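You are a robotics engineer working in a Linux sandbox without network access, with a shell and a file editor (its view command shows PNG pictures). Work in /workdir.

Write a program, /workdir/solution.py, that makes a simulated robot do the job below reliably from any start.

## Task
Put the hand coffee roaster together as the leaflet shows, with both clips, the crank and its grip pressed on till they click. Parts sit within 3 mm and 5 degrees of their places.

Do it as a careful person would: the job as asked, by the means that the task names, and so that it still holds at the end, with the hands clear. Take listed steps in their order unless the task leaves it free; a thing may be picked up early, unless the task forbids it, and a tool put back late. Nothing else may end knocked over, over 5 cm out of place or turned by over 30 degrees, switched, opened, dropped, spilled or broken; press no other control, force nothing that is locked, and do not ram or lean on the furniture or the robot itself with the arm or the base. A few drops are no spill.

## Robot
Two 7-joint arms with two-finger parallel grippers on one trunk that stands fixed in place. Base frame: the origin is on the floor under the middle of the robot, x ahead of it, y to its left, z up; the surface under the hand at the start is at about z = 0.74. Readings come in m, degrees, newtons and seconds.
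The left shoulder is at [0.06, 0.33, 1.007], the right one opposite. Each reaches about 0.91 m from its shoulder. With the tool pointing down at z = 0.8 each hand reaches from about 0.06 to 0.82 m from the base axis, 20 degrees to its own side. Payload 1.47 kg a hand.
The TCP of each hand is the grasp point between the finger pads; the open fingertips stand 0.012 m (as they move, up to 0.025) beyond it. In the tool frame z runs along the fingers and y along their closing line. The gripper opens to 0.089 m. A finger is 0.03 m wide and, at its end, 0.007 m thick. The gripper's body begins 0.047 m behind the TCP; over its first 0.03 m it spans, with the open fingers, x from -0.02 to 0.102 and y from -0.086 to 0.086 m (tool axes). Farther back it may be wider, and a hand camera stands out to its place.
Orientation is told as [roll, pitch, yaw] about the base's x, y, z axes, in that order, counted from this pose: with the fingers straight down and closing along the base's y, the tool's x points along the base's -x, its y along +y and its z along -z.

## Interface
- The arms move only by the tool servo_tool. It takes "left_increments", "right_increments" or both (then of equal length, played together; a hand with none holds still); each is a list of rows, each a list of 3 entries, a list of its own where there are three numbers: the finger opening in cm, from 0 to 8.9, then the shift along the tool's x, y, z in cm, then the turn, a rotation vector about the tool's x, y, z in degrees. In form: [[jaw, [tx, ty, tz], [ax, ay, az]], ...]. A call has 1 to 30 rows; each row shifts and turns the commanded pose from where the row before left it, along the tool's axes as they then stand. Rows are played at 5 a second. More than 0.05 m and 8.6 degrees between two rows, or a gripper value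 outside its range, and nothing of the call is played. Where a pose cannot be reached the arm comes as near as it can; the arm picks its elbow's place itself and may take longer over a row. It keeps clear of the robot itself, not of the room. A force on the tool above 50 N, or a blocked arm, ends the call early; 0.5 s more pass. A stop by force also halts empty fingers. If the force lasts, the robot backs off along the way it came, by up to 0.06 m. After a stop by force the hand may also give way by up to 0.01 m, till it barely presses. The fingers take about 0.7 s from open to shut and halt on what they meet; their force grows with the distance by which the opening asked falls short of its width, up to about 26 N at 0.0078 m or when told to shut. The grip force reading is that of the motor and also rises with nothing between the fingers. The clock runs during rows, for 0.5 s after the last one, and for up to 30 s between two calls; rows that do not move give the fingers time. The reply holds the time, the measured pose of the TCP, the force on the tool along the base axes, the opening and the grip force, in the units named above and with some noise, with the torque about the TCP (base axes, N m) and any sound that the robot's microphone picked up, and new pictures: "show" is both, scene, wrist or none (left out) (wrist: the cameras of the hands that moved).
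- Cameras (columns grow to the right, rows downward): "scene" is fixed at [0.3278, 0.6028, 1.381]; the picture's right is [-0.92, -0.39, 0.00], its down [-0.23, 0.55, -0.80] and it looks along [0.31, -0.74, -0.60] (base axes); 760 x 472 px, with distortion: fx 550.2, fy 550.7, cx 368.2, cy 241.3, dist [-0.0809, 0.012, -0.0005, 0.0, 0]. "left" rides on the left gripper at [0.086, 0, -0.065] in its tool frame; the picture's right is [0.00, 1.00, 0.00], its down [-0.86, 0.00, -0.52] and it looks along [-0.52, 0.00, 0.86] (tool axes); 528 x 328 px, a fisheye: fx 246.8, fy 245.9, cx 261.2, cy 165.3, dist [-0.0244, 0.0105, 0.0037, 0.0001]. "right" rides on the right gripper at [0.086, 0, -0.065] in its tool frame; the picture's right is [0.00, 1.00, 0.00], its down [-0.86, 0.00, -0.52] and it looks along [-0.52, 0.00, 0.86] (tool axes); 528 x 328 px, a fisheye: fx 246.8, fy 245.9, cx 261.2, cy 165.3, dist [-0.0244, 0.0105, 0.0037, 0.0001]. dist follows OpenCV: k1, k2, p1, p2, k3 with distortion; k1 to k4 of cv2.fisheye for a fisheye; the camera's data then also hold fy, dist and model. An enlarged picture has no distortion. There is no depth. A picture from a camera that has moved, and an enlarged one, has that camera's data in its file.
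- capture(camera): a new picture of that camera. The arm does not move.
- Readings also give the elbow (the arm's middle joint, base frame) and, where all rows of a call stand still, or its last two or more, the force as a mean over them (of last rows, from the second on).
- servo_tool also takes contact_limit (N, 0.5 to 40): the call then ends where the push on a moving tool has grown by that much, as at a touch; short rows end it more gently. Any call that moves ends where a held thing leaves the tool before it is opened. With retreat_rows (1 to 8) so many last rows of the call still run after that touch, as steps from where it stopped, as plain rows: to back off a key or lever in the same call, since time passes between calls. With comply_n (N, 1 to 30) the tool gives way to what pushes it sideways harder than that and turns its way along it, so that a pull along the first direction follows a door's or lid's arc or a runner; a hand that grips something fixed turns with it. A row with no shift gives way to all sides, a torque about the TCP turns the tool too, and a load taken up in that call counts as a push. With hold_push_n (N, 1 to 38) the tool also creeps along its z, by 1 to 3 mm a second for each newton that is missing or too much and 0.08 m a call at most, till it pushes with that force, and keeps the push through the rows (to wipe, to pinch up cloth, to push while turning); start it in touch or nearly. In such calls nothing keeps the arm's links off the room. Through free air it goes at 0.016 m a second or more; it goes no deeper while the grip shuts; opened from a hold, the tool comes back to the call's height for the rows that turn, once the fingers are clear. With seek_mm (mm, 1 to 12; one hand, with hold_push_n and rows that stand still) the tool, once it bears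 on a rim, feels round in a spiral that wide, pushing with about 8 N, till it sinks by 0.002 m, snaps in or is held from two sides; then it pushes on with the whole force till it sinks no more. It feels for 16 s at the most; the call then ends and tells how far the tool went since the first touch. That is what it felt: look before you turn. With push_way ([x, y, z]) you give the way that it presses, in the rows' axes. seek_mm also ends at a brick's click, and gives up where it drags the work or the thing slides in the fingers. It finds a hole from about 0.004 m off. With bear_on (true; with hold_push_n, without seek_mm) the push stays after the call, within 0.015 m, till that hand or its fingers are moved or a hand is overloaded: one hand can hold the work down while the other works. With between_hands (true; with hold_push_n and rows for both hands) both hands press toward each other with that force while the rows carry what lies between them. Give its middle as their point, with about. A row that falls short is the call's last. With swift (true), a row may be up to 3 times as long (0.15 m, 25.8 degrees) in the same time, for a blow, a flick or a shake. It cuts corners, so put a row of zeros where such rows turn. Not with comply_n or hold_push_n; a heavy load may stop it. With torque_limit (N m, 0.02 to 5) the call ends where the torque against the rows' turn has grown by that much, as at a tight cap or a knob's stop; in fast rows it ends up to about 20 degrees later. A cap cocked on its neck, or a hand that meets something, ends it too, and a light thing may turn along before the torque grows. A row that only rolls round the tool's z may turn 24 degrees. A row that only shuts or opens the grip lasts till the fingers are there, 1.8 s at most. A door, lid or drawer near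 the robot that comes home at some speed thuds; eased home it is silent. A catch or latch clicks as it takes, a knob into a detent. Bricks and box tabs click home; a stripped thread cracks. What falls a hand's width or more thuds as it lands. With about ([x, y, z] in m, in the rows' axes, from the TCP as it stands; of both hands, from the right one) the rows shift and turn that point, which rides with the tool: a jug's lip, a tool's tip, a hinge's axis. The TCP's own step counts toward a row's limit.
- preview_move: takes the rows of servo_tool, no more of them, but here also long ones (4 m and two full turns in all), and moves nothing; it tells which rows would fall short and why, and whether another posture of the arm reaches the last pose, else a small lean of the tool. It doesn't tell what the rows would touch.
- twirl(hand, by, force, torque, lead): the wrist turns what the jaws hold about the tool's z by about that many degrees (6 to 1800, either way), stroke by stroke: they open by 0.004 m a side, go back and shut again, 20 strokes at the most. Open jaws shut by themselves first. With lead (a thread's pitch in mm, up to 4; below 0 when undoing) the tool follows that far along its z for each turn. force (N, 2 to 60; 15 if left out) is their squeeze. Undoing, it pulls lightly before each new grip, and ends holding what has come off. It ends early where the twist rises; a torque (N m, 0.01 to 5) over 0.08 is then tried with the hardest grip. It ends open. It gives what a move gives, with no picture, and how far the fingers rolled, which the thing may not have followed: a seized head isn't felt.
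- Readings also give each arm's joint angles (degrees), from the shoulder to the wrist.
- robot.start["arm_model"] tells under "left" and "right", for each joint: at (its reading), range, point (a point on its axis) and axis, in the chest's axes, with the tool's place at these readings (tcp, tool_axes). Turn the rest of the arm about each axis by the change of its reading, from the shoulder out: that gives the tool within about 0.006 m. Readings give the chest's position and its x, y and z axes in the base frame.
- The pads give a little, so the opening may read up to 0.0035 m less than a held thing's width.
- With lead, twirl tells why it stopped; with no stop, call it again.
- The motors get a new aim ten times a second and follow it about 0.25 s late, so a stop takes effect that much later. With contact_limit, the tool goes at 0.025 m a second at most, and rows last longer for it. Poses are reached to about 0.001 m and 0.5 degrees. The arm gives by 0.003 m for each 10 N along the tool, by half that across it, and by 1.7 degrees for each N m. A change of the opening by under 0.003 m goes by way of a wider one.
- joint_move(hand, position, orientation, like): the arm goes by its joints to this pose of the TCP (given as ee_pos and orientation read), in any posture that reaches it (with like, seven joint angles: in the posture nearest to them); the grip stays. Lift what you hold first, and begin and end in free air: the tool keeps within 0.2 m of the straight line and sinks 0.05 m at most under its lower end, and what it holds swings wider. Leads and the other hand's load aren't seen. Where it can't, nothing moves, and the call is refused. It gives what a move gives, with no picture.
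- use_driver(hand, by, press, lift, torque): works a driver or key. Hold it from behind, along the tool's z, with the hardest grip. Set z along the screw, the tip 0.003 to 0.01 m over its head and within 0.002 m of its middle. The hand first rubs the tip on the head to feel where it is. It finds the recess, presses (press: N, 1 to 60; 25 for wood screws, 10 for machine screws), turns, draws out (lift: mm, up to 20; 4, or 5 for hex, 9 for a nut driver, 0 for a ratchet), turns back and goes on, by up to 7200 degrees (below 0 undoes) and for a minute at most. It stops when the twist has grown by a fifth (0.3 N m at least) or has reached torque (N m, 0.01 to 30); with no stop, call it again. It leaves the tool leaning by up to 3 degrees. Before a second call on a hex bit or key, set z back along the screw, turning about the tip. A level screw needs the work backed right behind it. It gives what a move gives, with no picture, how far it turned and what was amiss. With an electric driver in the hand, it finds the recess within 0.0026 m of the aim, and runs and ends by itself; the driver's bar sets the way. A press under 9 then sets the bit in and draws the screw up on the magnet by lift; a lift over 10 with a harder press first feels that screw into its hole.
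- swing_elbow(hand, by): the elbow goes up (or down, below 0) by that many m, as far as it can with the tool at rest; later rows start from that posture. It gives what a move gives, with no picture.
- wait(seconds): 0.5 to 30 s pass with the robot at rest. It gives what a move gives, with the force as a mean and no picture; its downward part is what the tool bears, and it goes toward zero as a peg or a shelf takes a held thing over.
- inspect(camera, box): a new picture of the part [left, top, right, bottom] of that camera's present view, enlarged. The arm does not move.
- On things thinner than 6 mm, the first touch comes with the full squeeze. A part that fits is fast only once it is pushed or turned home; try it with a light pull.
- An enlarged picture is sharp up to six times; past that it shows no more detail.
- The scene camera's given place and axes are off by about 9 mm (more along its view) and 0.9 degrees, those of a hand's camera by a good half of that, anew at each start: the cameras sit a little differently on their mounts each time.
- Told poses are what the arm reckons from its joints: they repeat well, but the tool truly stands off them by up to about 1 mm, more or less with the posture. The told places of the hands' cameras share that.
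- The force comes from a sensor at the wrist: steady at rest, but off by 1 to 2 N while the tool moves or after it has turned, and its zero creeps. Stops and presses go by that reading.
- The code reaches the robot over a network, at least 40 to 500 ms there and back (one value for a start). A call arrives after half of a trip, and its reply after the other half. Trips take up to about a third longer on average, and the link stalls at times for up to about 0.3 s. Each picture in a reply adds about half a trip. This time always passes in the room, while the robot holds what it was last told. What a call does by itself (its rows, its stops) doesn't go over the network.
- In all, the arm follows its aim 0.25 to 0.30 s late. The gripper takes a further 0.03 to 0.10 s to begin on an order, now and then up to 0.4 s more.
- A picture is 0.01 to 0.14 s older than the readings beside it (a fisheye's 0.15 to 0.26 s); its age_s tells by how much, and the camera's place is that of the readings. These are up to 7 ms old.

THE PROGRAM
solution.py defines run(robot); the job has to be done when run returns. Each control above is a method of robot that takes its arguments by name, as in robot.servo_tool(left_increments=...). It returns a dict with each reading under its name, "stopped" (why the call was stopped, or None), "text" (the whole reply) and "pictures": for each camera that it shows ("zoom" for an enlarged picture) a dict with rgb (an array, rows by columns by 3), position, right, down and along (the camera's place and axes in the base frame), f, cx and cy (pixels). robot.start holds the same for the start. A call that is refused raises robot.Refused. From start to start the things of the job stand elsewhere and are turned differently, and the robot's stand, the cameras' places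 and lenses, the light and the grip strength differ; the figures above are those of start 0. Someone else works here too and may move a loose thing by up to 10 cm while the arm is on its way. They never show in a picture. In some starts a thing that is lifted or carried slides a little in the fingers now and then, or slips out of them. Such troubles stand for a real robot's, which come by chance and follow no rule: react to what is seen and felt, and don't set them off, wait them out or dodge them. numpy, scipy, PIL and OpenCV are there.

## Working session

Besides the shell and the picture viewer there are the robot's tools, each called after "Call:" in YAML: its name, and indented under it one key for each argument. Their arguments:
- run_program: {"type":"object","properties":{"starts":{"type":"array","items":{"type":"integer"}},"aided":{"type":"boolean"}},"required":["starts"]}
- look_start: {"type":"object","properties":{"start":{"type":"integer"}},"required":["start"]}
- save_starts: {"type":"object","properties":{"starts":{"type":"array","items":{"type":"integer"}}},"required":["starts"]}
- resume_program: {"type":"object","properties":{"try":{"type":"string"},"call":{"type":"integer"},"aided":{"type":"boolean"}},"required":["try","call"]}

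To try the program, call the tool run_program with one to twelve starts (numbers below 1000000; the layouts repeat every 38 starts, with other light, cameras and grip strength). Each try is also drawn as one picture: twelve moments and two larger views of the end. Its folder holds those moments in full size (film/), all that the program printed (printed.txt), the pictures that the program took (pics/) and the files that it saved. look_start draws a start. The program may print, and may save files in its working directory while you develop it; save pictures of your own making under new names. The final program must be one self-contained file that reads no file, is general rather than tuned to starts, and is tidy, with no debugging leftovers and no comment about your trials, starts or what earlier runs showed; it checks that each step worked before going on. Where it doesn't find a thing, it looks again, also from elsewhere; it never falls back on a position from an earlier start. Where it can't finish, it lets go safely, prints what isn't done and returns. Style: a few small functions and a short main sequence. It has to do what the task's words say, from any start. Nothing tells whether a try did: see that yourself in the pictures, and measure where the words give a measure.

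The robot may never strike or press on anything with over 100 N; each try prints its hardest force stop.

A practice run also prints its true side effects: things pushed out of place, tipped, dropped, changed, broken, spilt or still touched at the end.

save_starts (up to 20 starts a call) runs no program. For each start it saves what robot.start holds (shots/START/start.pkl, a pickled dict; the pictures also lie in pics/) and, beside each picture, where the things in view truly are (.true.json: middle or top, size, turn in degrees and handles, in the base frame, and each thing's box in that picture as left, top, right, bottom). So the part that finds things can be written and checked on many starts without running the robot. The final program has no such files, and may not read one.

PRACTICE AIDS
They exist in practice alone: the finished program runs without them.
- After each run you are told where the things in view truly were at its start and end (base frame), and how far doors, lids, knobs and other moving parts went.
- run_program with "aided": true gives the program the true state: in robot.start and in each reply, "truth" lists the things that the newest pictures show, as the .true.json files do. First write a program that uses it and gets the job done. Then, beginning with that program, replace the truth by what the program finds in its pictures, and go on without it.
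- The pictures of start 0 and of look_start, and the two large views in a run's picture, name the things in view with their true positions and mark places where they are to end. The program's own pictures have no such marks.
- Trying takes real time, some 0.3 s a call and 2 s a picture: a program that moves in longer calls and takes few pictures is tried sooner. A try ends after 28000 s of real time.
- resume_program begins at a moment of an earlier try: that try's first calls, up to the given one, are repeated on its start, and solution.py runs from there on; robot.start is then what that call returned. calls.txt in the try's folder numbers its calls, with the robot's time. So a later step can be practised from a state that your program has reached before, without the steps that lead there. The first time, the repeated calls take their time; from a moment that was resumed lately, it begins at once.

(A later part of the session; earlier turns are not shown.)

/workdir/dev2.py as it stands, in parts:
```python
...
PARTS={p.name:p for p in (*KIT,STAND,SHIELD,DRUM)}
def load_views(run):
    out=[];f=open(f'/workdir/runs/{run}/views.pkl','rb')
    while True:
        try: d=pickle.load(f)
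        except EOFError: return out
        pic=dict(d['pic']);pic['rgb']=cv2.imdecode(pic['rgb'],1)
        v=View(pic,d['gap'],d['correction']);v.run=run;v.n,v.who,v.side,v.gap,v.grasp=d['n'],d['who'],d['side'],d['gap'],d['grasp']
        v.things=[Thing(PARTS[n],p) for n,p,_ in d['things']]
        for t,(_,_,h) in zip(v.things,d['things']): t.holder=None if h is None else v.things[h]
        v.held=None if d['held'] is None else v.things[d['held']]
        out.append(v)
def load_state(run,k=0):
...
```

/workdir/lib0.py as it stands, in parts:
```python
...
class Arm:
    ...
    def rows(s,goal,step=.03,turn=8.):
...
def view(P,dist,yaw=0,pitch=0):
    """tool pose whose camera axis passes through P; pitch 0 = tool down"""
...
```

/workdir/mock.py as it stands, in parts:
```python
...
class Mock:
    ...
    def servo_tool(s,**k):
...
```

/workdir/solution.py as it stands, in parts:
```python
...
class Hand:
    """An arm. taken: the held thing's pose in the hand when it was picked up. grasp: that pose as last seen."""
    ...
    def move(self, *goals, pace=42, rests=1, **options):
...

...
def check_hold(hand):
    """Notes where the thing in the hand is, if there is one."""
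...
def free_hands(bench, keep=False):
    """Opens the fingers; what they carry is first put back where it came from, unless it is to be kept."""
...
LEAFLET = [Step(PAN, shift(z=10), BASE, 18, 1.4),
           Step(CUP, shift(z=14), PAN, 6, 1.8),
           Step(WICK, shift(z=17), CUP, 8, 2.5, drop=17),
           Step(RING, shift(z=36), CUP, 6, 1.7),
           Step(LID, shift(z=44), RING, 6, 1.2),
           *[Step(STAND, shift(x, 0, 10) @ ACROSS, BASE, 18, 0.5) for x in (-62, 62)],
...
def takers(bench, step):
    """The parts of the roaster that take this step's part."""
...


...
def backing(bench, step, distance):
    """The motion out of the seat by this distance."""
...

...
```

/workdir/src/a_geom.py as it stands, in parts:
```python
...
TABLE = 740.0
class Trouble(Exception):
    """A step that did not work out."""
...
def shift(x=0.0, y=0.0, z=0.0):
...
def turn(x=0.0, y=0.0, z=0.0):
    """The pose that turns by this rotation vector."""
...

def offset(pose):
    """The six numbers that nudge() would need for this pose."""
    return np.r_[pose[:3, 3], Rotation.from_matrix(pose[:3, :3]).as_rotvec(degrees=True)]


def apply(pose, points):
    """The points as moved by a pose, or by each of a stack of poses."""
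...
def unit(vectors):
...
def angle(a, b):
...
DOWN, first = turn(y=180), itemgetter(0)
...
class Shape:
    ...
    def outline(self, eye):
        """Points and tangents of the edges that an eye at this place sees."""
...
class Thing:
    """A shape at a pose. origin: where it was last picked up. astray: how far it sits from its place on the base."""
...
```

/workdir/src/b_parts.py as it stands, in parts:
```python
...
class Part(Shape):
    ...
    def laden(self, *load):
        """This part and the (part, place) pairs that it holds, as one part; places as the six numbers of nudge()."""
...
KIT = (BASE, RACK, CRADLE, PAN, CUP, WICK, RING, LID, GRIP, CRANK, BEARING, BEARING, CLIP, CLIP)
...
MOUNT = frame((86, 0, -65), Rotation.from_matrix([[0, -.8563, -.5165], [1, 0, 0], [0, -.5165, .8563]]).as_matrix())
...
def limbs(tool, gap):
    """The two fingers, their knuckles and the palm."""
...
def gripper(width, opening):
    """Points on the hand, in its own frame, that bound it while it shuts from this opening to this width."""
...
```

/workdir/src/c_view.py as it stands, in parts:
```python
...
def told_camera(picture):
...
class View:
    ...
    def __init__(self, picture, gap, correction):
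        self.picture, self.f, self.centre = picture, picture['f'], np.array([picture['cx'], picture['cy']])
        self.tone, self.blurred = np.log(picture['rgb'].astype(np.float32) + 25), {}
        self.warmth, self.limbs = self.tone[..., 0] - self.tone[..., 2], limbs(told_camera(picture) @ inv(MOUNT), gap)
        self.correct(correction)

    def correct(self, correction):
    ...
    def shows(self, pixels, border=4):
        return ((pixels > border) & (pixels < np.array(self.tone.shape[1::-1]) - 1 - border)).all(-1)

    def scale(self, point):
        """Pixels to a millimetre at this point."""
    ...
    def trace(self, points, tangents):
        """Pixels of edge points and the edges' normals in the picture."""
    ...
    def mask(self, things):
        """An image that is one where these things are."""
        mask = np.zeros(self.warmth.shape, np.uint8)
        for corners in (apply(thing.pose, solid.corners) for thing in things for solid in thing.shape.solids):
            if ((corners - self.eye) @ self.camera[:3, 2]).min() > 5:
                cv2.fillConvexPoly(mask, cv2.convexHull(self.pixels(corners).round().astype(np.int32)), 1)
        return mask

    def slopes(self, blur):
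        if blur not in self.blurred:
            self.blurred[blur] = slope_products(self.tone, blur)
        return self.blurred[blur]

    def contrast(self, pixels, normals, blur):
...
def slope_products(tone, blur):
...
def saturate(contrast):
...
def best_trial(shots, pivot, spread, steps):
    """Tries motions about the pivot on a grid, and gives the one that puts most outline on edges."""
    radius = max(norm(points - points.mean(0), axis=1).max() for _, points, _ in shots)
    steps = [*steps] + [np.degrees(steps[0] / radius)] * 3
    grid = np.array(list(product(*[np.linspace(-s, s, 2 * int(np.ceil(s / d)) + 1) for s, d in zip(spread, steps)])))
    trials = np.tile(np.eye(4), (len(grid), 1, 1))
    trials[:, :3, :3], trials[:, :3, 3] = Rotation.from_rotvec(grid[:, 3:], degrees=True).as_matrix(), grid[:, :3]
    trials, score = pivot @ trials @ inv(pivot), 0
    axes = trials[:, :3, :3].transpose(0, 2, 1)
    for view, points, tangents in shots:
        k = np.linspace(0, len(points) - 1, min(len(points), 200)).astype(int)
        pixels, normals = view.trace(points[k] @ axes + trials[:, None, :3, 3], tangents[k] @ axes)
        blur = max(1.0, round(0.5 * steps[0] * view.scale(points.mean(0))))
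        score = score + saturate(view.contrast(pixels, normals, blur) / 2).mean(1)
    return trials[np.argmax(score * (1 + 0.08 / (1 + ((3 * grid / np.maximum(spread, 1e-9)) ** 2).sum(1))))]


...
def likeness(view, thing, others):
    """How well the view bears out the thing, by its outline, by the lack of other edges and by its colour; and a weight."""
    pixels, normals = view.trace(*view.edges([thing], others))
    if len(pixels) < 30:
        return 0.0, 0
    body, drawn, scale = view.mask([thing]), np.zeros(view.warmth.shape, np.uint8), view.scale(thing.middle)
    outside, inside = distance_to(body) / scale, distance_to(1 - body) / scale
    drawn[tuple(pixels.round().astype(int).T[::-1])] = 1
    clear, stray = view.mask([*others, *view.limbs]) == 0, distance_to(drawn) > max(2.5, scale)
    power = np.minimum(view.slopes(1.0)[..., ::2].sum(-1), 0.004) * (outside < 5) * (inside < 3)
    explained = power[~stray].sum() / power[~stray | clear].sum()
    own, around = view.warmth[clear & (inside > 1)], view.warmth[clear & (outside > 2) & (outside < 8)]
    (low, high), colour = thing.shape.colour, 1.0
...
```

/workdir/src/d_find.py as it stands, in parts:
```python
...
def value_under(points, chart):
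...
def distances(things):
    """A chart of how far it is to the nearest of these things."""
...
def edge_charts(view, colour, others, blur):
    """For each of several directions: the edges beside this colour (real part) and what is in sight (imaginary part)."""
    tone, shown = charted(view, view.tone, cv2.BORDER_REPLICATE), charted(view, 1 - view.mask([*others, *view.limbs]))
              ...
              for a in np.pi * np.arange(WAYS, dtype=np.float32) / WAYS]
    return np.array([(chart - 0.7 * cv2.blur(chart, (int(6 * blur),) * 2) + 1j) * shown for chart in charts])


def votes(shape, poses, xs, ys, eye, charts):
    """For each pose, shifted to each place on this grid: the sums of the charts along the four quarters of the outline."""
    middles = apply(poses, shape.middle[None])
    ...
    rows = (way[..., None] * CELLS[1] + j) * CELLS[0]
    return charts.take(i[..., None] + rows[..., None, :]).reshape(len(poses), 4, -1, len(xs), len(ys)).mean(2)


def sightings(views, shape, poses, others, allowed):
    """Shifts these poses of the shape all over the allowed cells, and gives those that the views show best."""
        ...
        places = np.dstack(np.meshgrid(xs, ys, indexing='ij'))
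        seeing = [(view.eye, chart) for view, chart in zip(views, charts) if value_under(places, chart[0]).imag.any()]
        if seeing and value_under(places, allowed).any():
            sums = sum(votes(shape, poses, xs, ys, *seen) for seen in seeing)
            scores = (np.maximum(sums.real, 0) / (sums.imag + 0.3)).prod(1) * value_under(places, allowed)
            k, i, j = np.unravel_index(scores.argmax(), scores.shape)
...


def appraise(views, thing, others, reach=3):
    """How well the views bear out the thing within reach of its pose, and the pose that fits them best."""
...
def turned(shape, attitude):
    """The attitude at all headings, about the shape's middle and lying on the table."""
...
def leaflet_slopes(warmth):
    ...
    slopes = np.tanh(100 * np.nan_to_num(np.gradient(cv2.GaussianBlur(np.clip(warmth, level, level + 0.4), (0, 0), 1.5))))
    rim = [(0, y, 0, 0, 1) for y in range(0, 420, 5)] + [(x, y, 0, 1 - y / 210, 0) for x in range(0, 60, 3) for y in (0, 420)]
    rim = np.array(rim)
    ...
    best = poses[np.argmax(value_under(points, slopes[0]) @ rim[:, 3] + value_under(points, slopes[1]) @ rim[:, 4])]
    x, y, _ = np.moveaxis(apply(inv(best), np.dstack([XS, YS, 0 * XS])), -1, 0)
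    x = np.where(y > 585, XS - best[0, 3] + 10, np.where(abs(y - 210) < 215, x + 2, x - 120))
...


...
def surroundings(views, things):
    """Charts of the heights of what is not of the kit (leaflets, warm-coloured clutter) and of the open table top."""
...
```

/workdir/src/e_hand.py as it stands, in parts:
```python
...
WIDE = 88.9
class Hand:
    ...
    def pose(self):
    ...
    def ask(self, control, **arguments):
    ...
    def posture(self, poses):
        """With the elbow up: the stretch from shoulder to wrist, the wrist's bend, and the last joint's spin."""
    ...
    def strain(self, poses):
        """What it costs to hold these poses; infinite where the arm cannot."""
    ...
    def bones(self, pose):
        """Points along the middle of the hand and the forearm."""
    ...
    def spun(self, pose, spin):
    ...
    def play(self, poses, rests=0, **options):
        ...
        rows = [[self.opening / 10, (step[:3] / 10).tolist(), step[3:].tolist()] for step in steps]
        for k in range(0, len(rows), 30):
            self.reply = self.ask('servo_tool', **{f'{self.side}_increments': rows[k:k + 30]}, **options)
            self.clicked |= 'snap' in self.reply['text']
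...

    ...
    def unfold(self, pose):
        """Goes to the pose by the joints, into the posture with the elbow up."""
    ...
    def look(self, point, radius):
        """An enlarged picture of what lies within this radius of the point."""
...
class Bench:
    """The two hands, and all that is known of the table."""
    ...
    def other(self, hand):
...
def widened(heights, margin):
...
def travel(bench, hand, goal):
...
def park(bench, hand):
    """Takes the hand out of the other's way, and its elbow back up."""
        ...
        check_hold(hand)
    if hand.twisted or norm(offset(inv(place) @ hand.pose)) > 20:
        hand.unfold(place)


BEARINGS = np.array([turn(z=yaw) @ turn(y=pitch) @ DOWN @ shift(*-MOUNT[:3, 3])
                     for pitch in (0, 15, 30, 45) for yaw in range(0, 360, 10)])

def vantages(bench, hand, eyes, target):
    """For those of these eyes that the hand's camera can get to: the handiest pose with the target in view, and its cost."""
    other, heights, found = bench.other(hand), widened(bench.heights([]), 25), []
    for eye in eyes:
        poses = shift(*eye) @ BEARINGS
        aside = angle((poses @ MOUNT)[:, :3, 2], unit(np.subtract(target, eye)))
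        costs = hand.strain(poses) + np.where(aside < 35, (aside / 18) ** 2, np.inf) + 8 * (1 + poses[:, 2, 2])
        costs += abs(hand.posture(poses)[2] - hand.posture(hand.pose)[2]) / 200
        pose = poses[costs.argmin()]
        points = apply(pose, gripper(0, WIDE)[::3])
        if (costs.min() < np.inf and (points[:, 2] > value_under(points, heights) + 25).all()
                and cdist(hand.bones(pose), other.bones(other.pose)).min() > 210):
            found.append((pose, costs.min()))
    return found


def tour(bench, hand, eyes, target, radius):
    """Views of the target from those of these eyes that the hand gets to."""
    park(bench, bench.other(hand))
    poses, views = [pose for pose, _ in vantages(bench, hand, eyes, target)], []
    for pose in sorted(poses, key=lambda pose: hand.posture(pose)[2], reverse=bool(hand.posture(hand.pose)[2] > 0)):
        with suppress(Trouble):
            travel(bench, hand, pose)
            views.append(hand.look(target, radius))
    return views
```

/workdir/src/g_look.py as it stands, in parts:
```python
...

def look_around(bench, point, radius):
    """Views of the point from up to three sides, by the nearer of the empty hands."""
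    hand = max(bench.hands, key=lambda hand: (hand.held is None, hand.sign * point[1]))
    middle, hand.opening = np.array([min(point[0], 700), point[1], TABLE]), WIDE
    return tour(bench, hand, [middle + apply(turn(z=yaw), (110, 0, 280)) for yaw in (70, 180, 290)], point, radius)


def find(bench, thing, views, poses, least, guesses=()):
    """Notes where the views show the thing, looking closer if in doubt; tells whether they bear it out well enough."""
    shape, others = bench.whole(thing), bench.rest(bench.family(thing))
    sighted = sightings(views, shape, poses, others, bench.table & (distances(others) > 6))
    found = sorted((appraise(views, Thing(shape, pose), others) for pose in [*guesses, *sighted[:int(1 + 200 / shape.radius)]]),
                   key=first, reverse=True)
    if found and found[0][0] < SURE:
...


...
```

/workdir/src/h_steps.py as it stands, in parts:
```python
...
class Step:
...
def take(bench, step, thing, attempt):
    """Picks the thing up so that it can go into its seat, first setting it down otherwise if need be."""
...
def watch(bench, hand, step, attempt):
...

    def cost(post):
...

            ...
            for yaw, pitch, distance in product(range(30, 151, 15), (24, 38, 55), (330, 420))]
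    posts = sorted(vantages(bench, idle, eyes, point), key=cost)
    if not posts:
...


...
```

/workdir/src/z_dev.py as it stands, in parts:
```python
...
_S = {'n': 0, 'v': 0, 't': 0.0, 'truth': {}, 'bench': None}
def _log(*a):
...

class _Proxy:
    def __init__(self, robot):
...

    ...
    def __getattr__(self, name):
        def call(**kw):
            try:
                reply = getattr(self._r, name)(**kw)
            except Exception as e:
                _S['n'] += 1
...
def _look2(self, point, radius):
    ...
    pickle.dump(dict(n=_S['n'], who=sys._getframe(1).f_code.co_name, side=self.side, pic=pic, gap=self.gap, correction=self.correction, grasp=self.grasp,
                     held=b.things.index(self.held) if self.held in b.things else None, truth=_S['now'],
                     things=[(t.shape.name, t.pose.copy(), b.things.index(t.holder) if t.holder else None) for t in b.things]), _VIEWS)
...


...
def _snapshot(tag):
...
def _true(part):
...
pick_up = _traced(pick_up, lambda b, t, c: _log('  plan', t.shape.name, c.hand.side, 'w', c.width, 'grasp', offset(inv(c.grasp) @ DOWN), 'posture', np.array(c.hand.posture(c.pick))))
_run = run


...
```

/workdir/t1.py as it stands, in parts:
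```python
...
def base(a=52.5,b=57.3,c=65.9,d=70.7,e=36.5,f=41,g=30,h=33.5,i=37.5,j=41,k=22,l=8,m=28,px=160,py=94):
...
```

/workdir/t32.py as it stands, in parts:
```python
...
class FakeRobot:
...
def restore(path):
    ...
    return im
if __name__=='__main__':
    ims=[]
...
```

```bash
cd /workdir
python3 - <<'E'
import re
p='src/d_find.py';s=open(p).read()
s=s.replace('''    """For each of several directions: the edges beside this colour (real part) and what is in sight (imaginary part)."""''','''    """For each of several directions: the edges beside this colour, as bytes about 128; zero for what is out of sight."""''')
s=s.replace('''    return np.array([(chart - 0.7 * cv2.blur(chart, (int(6 * blur),) * 2) + 1j) * shown for chart in charts])''','''    return np.array([(127 * (chart - 0.7 * cv2.blur(chart, (int(6 * blur),) * 2)) + 128.5) * shown for chart in charts], np.uint8)''')
s=s.replace('''    """For each pose, shifted to each place on this grid: the sums of the charts along the four quarters of the outline."""''','''    """For each pose at each place on this grid, and each quarter of its outline: the edges there, and the share in sight."""''')
s=s.replace('''    return charts.take(i[..., None] + rows[..., None, :]).reshape(len(poses), 4, -1, len(xs), len(ys)).mean(2)''','''    taken = charts.take(i[..., None] + rows[..., None, :]).reshape(len(poses), 4, 16, len(xs), len(ys))
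    total, shown = taken.sum(2, np.int16), (taken > 0).sum(2, np.int16)
    return np.array([(total - 128 * shown) / 127, shown], np.float32) / 16''')
s=s.replace("value_under(places, chart[0]).imag.any()]","value_under(places, chart[0]).any()]")
s=s.replace('''            sums = sum(votes(shape, poses, xs, ys, *seen) for seen in seeing)
            scores = (np.maximum(sums.real, 0) / (sums.imag + 0.3)).prod(1) * value_under(places, allowed)''','''            edges, shown = sum(votes(shape, poses, xs, ys, *seen) for seen in seeing)
            scores = (np.maximum(edges, 0) / (shown + 0.3)).prod(1) * value_under(places, allowed)''')
open(p,'w').write(s)
E
cat > t60.py <<'E'
exec(open('t32.py').read())
import sys,resource
run=sys.argv[1]
V=load_views(run);S=[v for v in V if v.who=='overlook'][:8];del V
ref=restore(sorted(glob.glob(f'runs/{run}/state*.pkl'))[0])[0]
b=Bench(FakeRobot());look_around=lambda *a:[]
t0=time.process_time();b.ground,b.table=surroundings(S,[])
for part in KIT:
    thing=Thing(part,np.eye(4));shape=part.laden(*[(h,tuple(offset(p))) for h,p in part.load])
    sg=sightings(S,shape,turned(shape,np.eye(4)),b.things,b.table&(distances(b.things)>6))
    f=sorted((appraise(S,Thing(shape,p),b.things) for p in sg[:int(1+200/shape.radius)]),key=first,reverse=True)
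    thing.pose=f[0][1];b.things+=[thing,*[Thing(h,thing.pose@p,thing) for h,p in part.load]]
    print(part.name,'%.2f'%f[0][0],'err %.1f'%min(norm(t.middle-thing.middle) for t in ref.things if t.shape is part),'cpu %.0f'%(time.process_time()-t0),resource.getrusage(0).ru_maxrss//1024)
E
export OMP_NUM_THREADS=1 OPENBLAS_NUM_THREADS=1; sed -i 's/^def load_views(run):/def load_views(run,keep=lambda d:True):/; s/^        pic=dict(d\[.pic.\]);pic/        if not keep(d): continue\n&/; s/^        out.append(v)/        v.truth=d.get("truth");v.tag=d.get("tag");out.append(v)/' dev2.py; sed -i "s/^V=load_views.*/S=load_views(run,lambda d:d['who']=='overlook' and d['n']<60)[:8]/" t60.py; python3 t60.py 014_start1
```

```text
(12, 'clip') [508.   72.  748.9] -11.0 [605.04  42.83 740.  ] -88.34271942450027
44 888 free 2 [np.int64(2), np.int64(2)]
15.7 1020 free 100 [np.int64(46), np.int64(100)]
(13, 'clip') [779.   49.  748.9] 140.0 [419.84 -69.74 740.  ] -90.2185361677351
44 888 free 0 [np.int64(0), np.int64(0)]
15.7 1020 free 13 [np.int64(10), np.int64(0)]
base 0.54 err 38.7 cpu 10 680
rack 0.53 err 0.0 cpu 15 680
cradle 0.45 err 1.2 cpu 19 680
chaff pan 0.45 err 2.4 cpu 24 680
burner cup 0.47 err 2.7 cpu 26 680
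wick 0.69 err 0.0 cpu 28 680
flame ring 0.44 err 1.0 cpu 31 680
snuffer lid 0.61 err 0.0 cpu 33 680
grip 0.59 err 0.0 cpu 36 680
crank 0.47 err 1.1 cpu 50 680
bearing block 0.42 err 0.6 cpu 59 680
bearing block 0.39 err 1.3 cpu 67 680
clip 0.44 err 0.9 cpu 75 680
clip 0.32 err 0.9 cpu 82 680
```

```bash
cd /workdir && python3 - <<'E'
p='src/d_find.py';s=open(p).read()
old=s[s.index("    rim = [(0, y, 0, 0, 1)"):s.index("    x, y, _ = np.moveaxis(apply(inv(best)")]
new='''    rim = np.array([(0, y, 0, 0, 1) for y in range(0, 420, 5)] + [(x, y, 0, 1 - y / 210, 0) for x in range(0, 60, 3) for y in (0, 420)])
    places, found = np.array(list(product(range(740, 921, 3), range(-450, -80, 4), (0,)))), []
    for yaw in range(-6, 7):
        points = places[:, None] + apply(turn(z=yaw), rim[:, :3])
        scores = value_under(points, slopes[0]) @ rim[:, 3] + value_under(points, slopes[1]) @ rim[:, 4]
        found.append((scores.max(), shift(*places[scores.argmax()]) @ turn(z=yaw)))
    best = max(found, key=first)[1]
'''
s=s.replace(old,new)
open(p,'w').write(s)
s=open('t32.py').read();open('t32.py','w').write(s[:s.index("if __name__")])
E
export OMP_NUM_THREADS=1 OPENBLAS_NUM_THREADS=1; python3 t60.py 014_start3
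```

```text
base 0.57 err 32.3 cpu 7 285
rack 0.54 err 0.0 cpu 12 285
cradle 0.37 err 3.1 cpu 18 285
chaff pan 0.39 err 0.8 cpu 24 285
burner cup 0.58 err 0.0 cpu 26 285
wick 0.73 err 0.0 cpu 28 285
flame ring 0.46 err 1.7 cpu 31 285
snuffer lid 0.61 err 0.0 cpu 33 285
grip 0.36 err 552.1 cpu 36 285
crank 0.41 err 0.9 cpu 47 285
bearing block 0.43 err 2.5 cpu 52 289
bearing block 0.42 err 1.5 cpu 59 291
clip 0.51 err 1.3 cpu 67 316
clip 0.42 err 1.2 cpu 73 316
```

```bash
cd /workdir && python3 - <<'E'
p='src/c_view.py';s=open(p).read()
s=s.replace('''        self.tone, self.blurred = np.log(picture['rgb'].astype(np.float32) + 25), {}
        self.warmth, self.limbs = self.tone[..., 0] - self.tone[..., 2], limbs(told_camera(picture) @ inv(MOUNT), gap)
        self.correct(correction)
''','''        self.size, self.limbs = picture['rgb'].shape[:2], limbs(told_camera(picture) @ inv(MOUNT), gap)
        self.correct(correction)

    @property
    def tone(self):
        return cv2.LUT(self.picture['rgb'], np.log(np.arange(256, dtype=np.float32) + 25))

    @property
    def warmth(self):
        return cv2.transform(self.tone, np.array([(1.0, 0, -1)]))
''')
s=s.replace("np.array(self.tone.shape[1::-1])","np.array(self.size[::-1])").replace("np.zeros(self.warmth.shape, np.uint8)","np.zeros(self.size, np.uint8)")
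s=s.replace('''    def slopes(self, blur):
        if blur not in self.blurred:
            self.blurred[blur] = slope_products(self.tone, blur)
        return self.blurred[blur]
''','''    @lru_cache(10)
    def slopes(self, blur):
        return slope_products(self.tone, blur)
''')
s=s.replace("own, around = view.warmth[clear & (inside > 1)], view.warmth[clear & (outside > 2) & (outside < 8)]","own, around = [view.warmth[clear & zone] for zone in (inside > 1, (outside > 2) & (outside < 8))]")
open(p,'w').write(s)
E
cat > t61.py <<'E'
import resource
exec(open('t32.py').read())
print('base',resource.getrusage(0).ru_maxrss//1024)
E
export OMP_NUM_THREADS=1 OPENBLAS_NUM_THREADS=1; python3 t61.py; python3 t60.py 014_start3; free -m
```

```text
base 105
base 0.57 err 32.3 cpu 8 231
rack 0.54 err 0.0 cpu 12 233
cradle 0.37 err 3.1 cpu 17 239
chaff pan 0.39 err 0.8 cpu 21 239
burner cup 0.58 err 0.0 cpu 22 239
wick 0.73 err 0.0 cpu 24 239
flame ring 0.46 err 1.7 cpu 26 239
snuffer lid 0.61 err 0.0 cpu 28 239
grip 0.36 err 552.1 cpu 30 239
crank 0.41 err 0.9 cpu 39 239
bearing block 0.43 err 2.5 cpu 46 248
bearing block 0.42 err 1.5 cpu 55 251
clip 0.51 err 1.3 cpu 62 270
clip 0.42 err 1.2 cpu 69 270
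               total        used        free      shared  buff/cache   available
Mem:            3984         379        3290          13         550        3605
Swap:              0           0           0
```

```bash
cd /workdir && python3 - <<'E'
p='src/c_view.py';s=open(p).read()
old=s[s.index("    trials = np.tile(np.eye(4), (len(grid), 1, 1))"):s.index("    return trials[np.argmax(score")]
new='''    trials, score = pivot @ nudges(grid) @ inv(pivot), 0
    for view, points, tangents in shots:
        k = np.linspace(0, len(points) - 1, min(len(points), 200)).astype(int)
        blur = max(1.0, round(0.5 * steps[0] * view.scale(points.mean(0))))
        traces = (view.trace(apply(some, points[k]), tangents[k] @ some[:, :3, :3].swapaxes(1, 2)) for some in batches(trials, 200))
        score = score + np.concatenate([saturate(view.contrast(*trace, blur) / 2).mean(1) for trace in traces])
'''
s=s.replace(old,new)
open(p,'w').write(s)
p='src/a_geom.py';s=open(p).read()
s=s.replace('''def offset(pose):''','''def nudges(sixes):
    poses = np.tile(np.eye(4), (len(sixes), 1, 1))
    poses[:, :3, :3], poses[:, :3, 3] = Rotation.from_rotvec(sixes[:, 3:], degrees=True).as_matrix(), sixes[:, :3]
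    return poses


def batches(items, size):
    return [items[k:k + size] for k in range(0, len(items), size)]


def offset(pose):''')
open(p,'w').write(s)
p='src/e_hand.py';s=open(p).read()
s=s.replace('''        for k in range(0, len(rows), 30):
            self.reply = self.ask('servo_tool', **{f'{self.side}_increments': rows[k:k + 30]}, **options)''','''        for some in batches(rows, 30):
            self.reply = self.ask('servo_tool', **{f'{self.side}_increments': some}, **options)''')
open(p,'w').write(s)
E
grep -n "TROUBLE" runs/014_start10/log.txt | tail -5 | cut -c1-250; grep -n "EXC" -B4 runs/014_start10/log.txt | cut -c1-260 | tail -12
export OMP_NUM_THREADS=1 OPENBLAS_NUM_THREADS=1; python3 t60.py 014_start3 | tail -3
```

```text
588:[468 t=983 cpu=259]   TROUBLE insert<mount<fit_part : the wick stops 9 mm short of its seat
675:[543 t=1110 cpu=274]   TROUBLE insert<mount<fit_part : the wick stops 6 mm short of its seat
741:[599 t=1198 cpu=286]   TROUBLE insert<mount<fit_part : the wick stops 5 mm short of its seat
828:[674 t=1331 cpu=300]   TROUBLE insert<mount<fit_part : the wick stops 12 mm short of its seat
832:[676 t=1335 cpu=300]   TROUBLE ask<unfold<park<tour<look_around : refused: it found no way there; nothing moved
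827-[674 t=1331 cpu=300] servo r 3  p [555.7 -67.2 818.9] [   0.2   10.6 -110.8] F [0.  0.  0.1] gap 32.5 28.4 q [-22.  36.  52. 113. -33.  40. -22.]  
828-[674 t=1331 cpu=300]   TROUBLE insert<mount<fit_part : the wick stops 12 mm short of its seat
829-[674 t=1331 cpu=300]   LOCATE base [561.8 -66.2 753.5] true [(array([561., -66., 754.]), 0)]
830-[675 t=1335 cpu=300] servo r 16  p [ 310.  -419.4 1000.5] [  -0.1   -0.3 -146.9] F [-0.1 -0.1 -0.3] gap 32.5 28.0 q [-144.   59.  142.  145.  -32.   88.  -18.]  
831:[676 t=1335 cpu=300] joint_move EXC Refused('it found no way there; nothing moved')
bearing block 0.42 err 1.5 cpu 49 231
clip 0.51 err 1.3 cpu 55 231
clip 0.42 err 1.2 cpu 60 231
```

```bash
cd /workdir && python3 - <<'E'
p='src/e_hand.py';s=open(p).read()
s=s.replace('''    if hand.twisted or norm(offset(inv(place) @ hand.pose)) > 20:
        hand.unfold(place)
''','''    for pose in (place, hand.spun(shift(420, 380 * hand.sign, 1000) @ DOWN, 0)):
        if hand.twisted or norm(offset(inv(place) @ hand.pose)) > 20:
            with suppress(Trouble):
                hand.unfold(pose)
    if hand.pose[1, 3] * hand.sign < 330:
        raise Trouble(f'the {hand.side} hand does not get out of the way')
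''')
open(p,'w').write(s)
p='src/g_look.py';s=open(p).read()
old=s[s.index("def look_around("):s.index("def find(")]
new='''def look_around(bench, point, radius):
    """Views of the point from about three sides, by the nearer of the empty hands and if need be by the other."""
    middle, views = np.array([min(point[0], 700), point[1], TABLE]), []
    for hand in sorted(bench.hands, key=lambda hand: -hand.sign * point[1]):
        eyes = [middle + apply(turn(z=yaw), (110, 0, 280)) for yaw in (70, 180, 290)]
        eyes = [eye for eye in eyes if all(norm(eye - view.eye) > 60 for view in views)]
        if not hand.held and vantages(bench, hand, eyes, point, alone=True):
            hand.opening = WIDE
            views += tour(bench, hand, eyes, point, radius)
    return views


'''
s=s.replace(old,new)
open(p,'w').write(s)
p='src/e_hand.py';s=open(p).read()
old=s[s.index("def vantages("):]
new='''def vantages(bench, hand, eyes, target):
    """For those of these eyes that the hand's camera can get to: the handiest pose with the target in view, and its cost."""
    heights, found = widened(bench.heights([]), 25), []
    for eye in eyes:
        poses = shift(*eye) @ BEARINGS
        aside = angle((poses @ MOUNT)[:, :3, 2], unit(np.subtract(target, eye)))
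        costs = hand.strain(poses) + np.where(aside < 35, (aside / 18) ** 2, np.inf) + 8 * (1 + poses[:, 2, 2])
        costs += abs(hand.posture(poses)[2] - hand.posture(hand.pose)[2]) / 200
        points = apply(poses[costs.argmin()], gripper(0, WIDE)[::3])
        if costs.min() < np.inf and (points[:, 2] > value_under(points, heights) + 25).all():
            found.append((poses[costs.argmin()], costs.min()))
    return found


def is_clear(hand, pose, other):
    return cdist(hand.bones(pose), other.bones(other.pose)).min() > 210


def tour(bench, hand, eyes, target, radius):
    """Views of the target from those of these eyes that the hand gets to."""
    poses, views = [pose for pose, _ in vantages(bench, hand, eyes, target)], []
    for pose in sorted(poses, key=lambda pose: hand.posture(pose)[2], reverse=bool(hand.posture(hand.pose)[2] > 0)):
        park(bench, bench.other(hand))
        if is_clear(hand, pose, bench.other(hand)):
            with suppress(Trouble):
                hand.opening = WIDE
                travel(bench, hand, pose)
                views.append(hand.look(target, radius))
    return views
'''
s=s.replace(old,new)
open(p,'w').write(s)
p='src/g_look.py';s=open(p).read()
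s=s.replace('''        if not hand.held and vantages(bench, hand, eyes, point, alone=True):
            hand.opening = WIDE
            views += tour(bench, hand, eyes, point, radius)
''','''        views += [] if hand.held else tour(bench, hand, eyes, point, radius)
''')
open(p,'w').write(s)
p='src/h_steps.py';s=open(p).read()
s=s.replace("    posts = sorted(vantages(bench, idle, eyes, point), key=cost)","    posts = sorted((post for post in vantages(bench, idle, eyes, point) if is_clear(idle, post[0], hand)), key=cost)")
open(p,'w').write(s)
E
sed -n 1,200p mock.py
```

```text
# kinematic mock with stubbed vision: finds Python errors and planning dead ends
exec(open('t32.py').read().split("if __name__")[0])
import sys,random,traceback
class Mock:
    class Refused(Exception): pass
    def __init__(s,start=0):
        s.start=pickle.load(open(f'/workdir/shots/{start}/start.pkl','rb'));s.r=dict(s.start);s.bench=None;s.n=0
        s.p={h:Hand(s,h).pose for h in('left','right')}
        s.noise=np.random.randint(100,110,(132,132,3)).astype(np.uint8)
    def reply(s,text=''):
        s.n+=1
        for h,p in s.p.items():
            s.r[h+'_ee_pos']=(p[:3,3]/1000).tolist();s.r[h+'_orientation']=Rotation.from_matrix((p@DOWN)[:3,:3]).as_euler('xyz',degrees=True).tolist()
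        s.r['text']=text;s.r['stopped']=None;return dict(s.r)
    def servo_tool(s,**k):
        for i,h in enumerate(('left','right')):
            for jaw,t,a in k.get(h+'_increments',[]):
                assert norm(t)<5.01 and norm(a)<8.6,(t,a)
                s.p[h]=s.p[h]@nudge(np.r_[10*np.array(t),a]);s.r[h+'_finger_gap']=(jaw/100 or s.bench.hands[i].width/1000)
        who=[f.name for f in traceback.extract_stack()]
        return s.reply('snap' if 'press' in who and 'hold_drum' not in who and random.random()<(.3 if 'tap' in who else .07) else '')
    def joint_move(s,hand,position,orientation,like):
        s.p[hand]=frame(1000*np.array(position),Rotation.from_euler('xyz',orientation,degrees=True).as_matrix())@DOWN;s.r[hand+'_joint angles']=like;return s.reply()
    def inspect(s,camera,box):
        c=s.p[camera]@MOUNT
        return dict(pictures=dict(zoom=dict(rgb=s.noise,f=80,cx=66,cy=66,position=c[:3,3]/1000,right=c[:3,0],down=c[:3,1],along=c[:3,2])))
P=0
def register(views,things,others,spread,freedom,pivot=None): return np.eye(4),(.8 if random.random()>P else .1)
def appraise(views,thing,others,reach=3): return (.6 if random.random()>P else .1),thing.pose
_ti=Exception.__init__
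def _t(self,x): _ti(self,x);print('   T:',x)
Trouble.__init__=_t
def setup(run,k=0):
    b,tag=restore(sorted(glob.glob(f'runs/{run}/state*.pkl'))[k]);m=Mock();m.bench=b;b.hands=[Hand(m,h) for h in('left','right')]
    b.table=(XS>300)&(YS>-400)&(b.ground<TABLE+60)
    for h in b.hands: h.unfold(h.spun(shift(310,420*h.sign,1000)@DOWN,-120*h.sign))
    return b,m
if __name__=='__main__':
    P=float(sys.argv[1])
    for run in sys.argv[2:]:
        b,m=setup(run);t=time.time()
        for step in LEAFLET:
            if any(x.shape is step.part for x in b.things):
                do_step(b,step);print(step.part.name,m.n,'%.0f'%(time.time()-t),end='; ',flush=True)
        print()
```

```bash
cd /workdir && python3 - <<'E'
p='src/z_dev.py';s=open(p).read()
s=s.replace('''                reply = getattr(self._r, name)(**kw)
''','''                reply = _dropping(self._r, kw) if name == 'servo_tool' and _S.get('drop') else getattr(self._r, name)(**kw)
''')
s=s.replace('''class _Proxy:''','''def _dropping(robot, kw):
    """Practice only: opens the fingers in mid-air after so many rows, to try the recovery."""
    key, left = _S['drop']
    rows = kw.get(key)
    if not rows or rows[0][0] > 0 or 'contact_limit' in kw:
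        _S['drop'] = None if rows else _S['drop']
        return robot.servo_tool(**kw)
    if left >= len(rows):
        _S['drop'] = key, left - len(rows)
        return robot.servo_tool(**kw)
    _S['drop'] = None
    hand = _S['bench'].hands[key[0] == 'r']
    rows = [[min(hand.width / 10 + 0.8, 8.9) if k >= left else 0, *row[1:]] for k, row in enumerate(rows[:left + 2])]
    robot.servo_tool(**{key: rows})
    reply = dict(robot.servo_tool(**{key: [[0, [0, 0, 0], [0, 0, 0]]] * 2}))
    reply['stopped'] = 'dropped for practice'
    _log('  DROPPED FOR PRACTICE')
    return reply


class _Proxy:''')
s=s.replace("truth=_S['now'],","truth=_S['now'], tag=_S.get('tag'),")
s=s.replace('''_run = run
''','''_RNG = np.random.default_rng()
_close_on = close_on


def close_on(hand, pose, width):
    _close_on(hand, pose, width)
    if sys._getframe(1).f_code.co_name == 'pick_up' and _RNG.random() < _S.get('chance', 0):
        _S['drop'] = f'{hand.side}_increments', int(_RNG.integers(1, 24))


_run = run
''')
open(p,'w').write(s)
E
cat > src/z_drop.py <<'E'


_do_step = do_step
_seat_of = seat_of
_S['skip'] = []
_K = [0, 0, 1, 2, 5, 5, 7, 7, 9, 11, 3, 12][int(os.getcwd().split('start')[-1].split('/')[0]) % 12 if 'start' in os.getcwd() else _RNG.integers(12)]


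def seat_of(bench, step):
    return _seat_of(bench, step) if takers(bench, step) else bench.base.pose @ step.seat


def _sample(bench, step, k):
    thing = min((t for t in bench.things if t.shape is step.part and t.holder is not bench.base and t not in _S['skip']), key=lambda t: t.middle[0])
    _S['skip'].append(thing)
    _S['chance'], _S['tag'] = 1, None
    try:
        hand = take(bench, step, thing, 0)
        place = seat_of(bench, step) @ shift(z=step.drop) @ inv(hand.grasp)
        travel(bench, hand, backing(bench, step, step.entry + (55 if step.sideways else 25)) @ place)
        _S['drop'] = f'{hand.side}_increments', 0
        hand.move(hand.pose, rests=2)
        check_hold(hand)
    except Trouble as trouble:
        if 'slipped' not in str(trouble):
            return free_hands(bench)
    free_hands(bench)
    point = np.r_[thing.middle[:2], TABLE + 20]
    look = Hand.look

    def both(hand, target, radius):
        _S['tag'] = (k, bench.things.index(thing), 'wide')
        view = look(hand, target, radius)
        known = [t for t in bench.things if t is not thing and t.shape is thing.shape]
        seen = [c for c in _true(thing.shape) if all(norm(c.middle - t.middle) > 8 for t in known)]
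        if seen:
            _S['seen'] = seen[0]
            _S['tag'] = (k, bench.things.index(thing), 'close')
            look(hand, seen[0].middle, thing.shape.radius + 35)
        return view

    _S['seen'], Hand.look = None, both
    try:
        look_around(bench, point, 150)
    finally:
        Hand.look = look
    c = _S['seen']
    _log('  SAMPLE', k, thing.shape.name, 'lost at', thing.middle, 'true', (c.middle, c.tilt) if c else None)
    thing.pose = shift(*(c.middle if c else point) - thing.shape.middle) if not c or c.tilt > 5 else c.pose


def do_step(bench, step):
    k = [i for i, x in enumerate(LEAFLET) if x is step][0]
    if k < _K:
        return _do_step(bench, step)
    _snapshot((k, step.part.name))
    with suppress(Trouble):
        _sample(bench, step, k)
E
cat > build.sh <<'E'
#!/bin/bash
# [EXTRA=src/z_drop.py] build.sh [final | state.pkl [until]]
cd /workdir
if [ "$1" = final ]; then cat src/[a-h]_*.py > solution.py; else
cat src/[a-h]_*.py src/z_dev.py $EXTRA > solution.py
echo "_RESUME, _UNTIL = '$1', ${2:-None}" >> solution.py; [ -n "$CHANCE" ] && echo "_S['chance'] = $CHANCE" >> solution.py; fi
python3 -m py_compile solution.py && python3 -m pyflakes solution.py 2>/dev/null | head
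E
EXTRA=src/z_drop.py ./build.sh; export OMP_NUM_THREADS=1 OPENBLAS_NUM_THREADS=1; timeout 400 python3 mock.py 0.02 011_start14 | tail -20; head -3 runs/014_start1/log.txt | cut -c1-200; grep -l "getcwd" runs/*/printed.txt | head -1
```

```text
chaff pan 18 2; burner cup 33 4; wick 48 5; flame ring 63 7; snuffer lid 78 8;    T: the stand is not in the fingers as it was
stand 102 10; stand 117 11; wind shield 133 13; wind shield 149 15; bearing block 165 16; bearing block 180 17; drum 197 21; clip 221 23; clip 254 24; crank 317 29; grip 370 32; 
[1 t=2 cpu=1] joint l 0 {'hand': 'left'} p [309.9 420.  999.7] [-0.1  0.  79.7] F [ 0.2  0.9 -0.1] gap 88.8 0.1 q [ -18.  -43.   -2.  148.   -1.   76. -119.]  
[2 t=4 cpu=1] servo l 2  p [310.  419.9 999.8] [-0.1  0.  79.7] F [-0.1  1.1  0.1] gap 40.0 0.1 q [ -18.  -43.   -2.  148.   -1.   76. -119.]  
[4 t=5 cpu=1] servo l 2  p [310.  419.9 999.8] [-0.1  0.  79.7] F [-0.1  1.1 -0.1] gap 88.3 0.1 q [ -18.  -43.   -2.  148.   -1.   76. -119.]  
```

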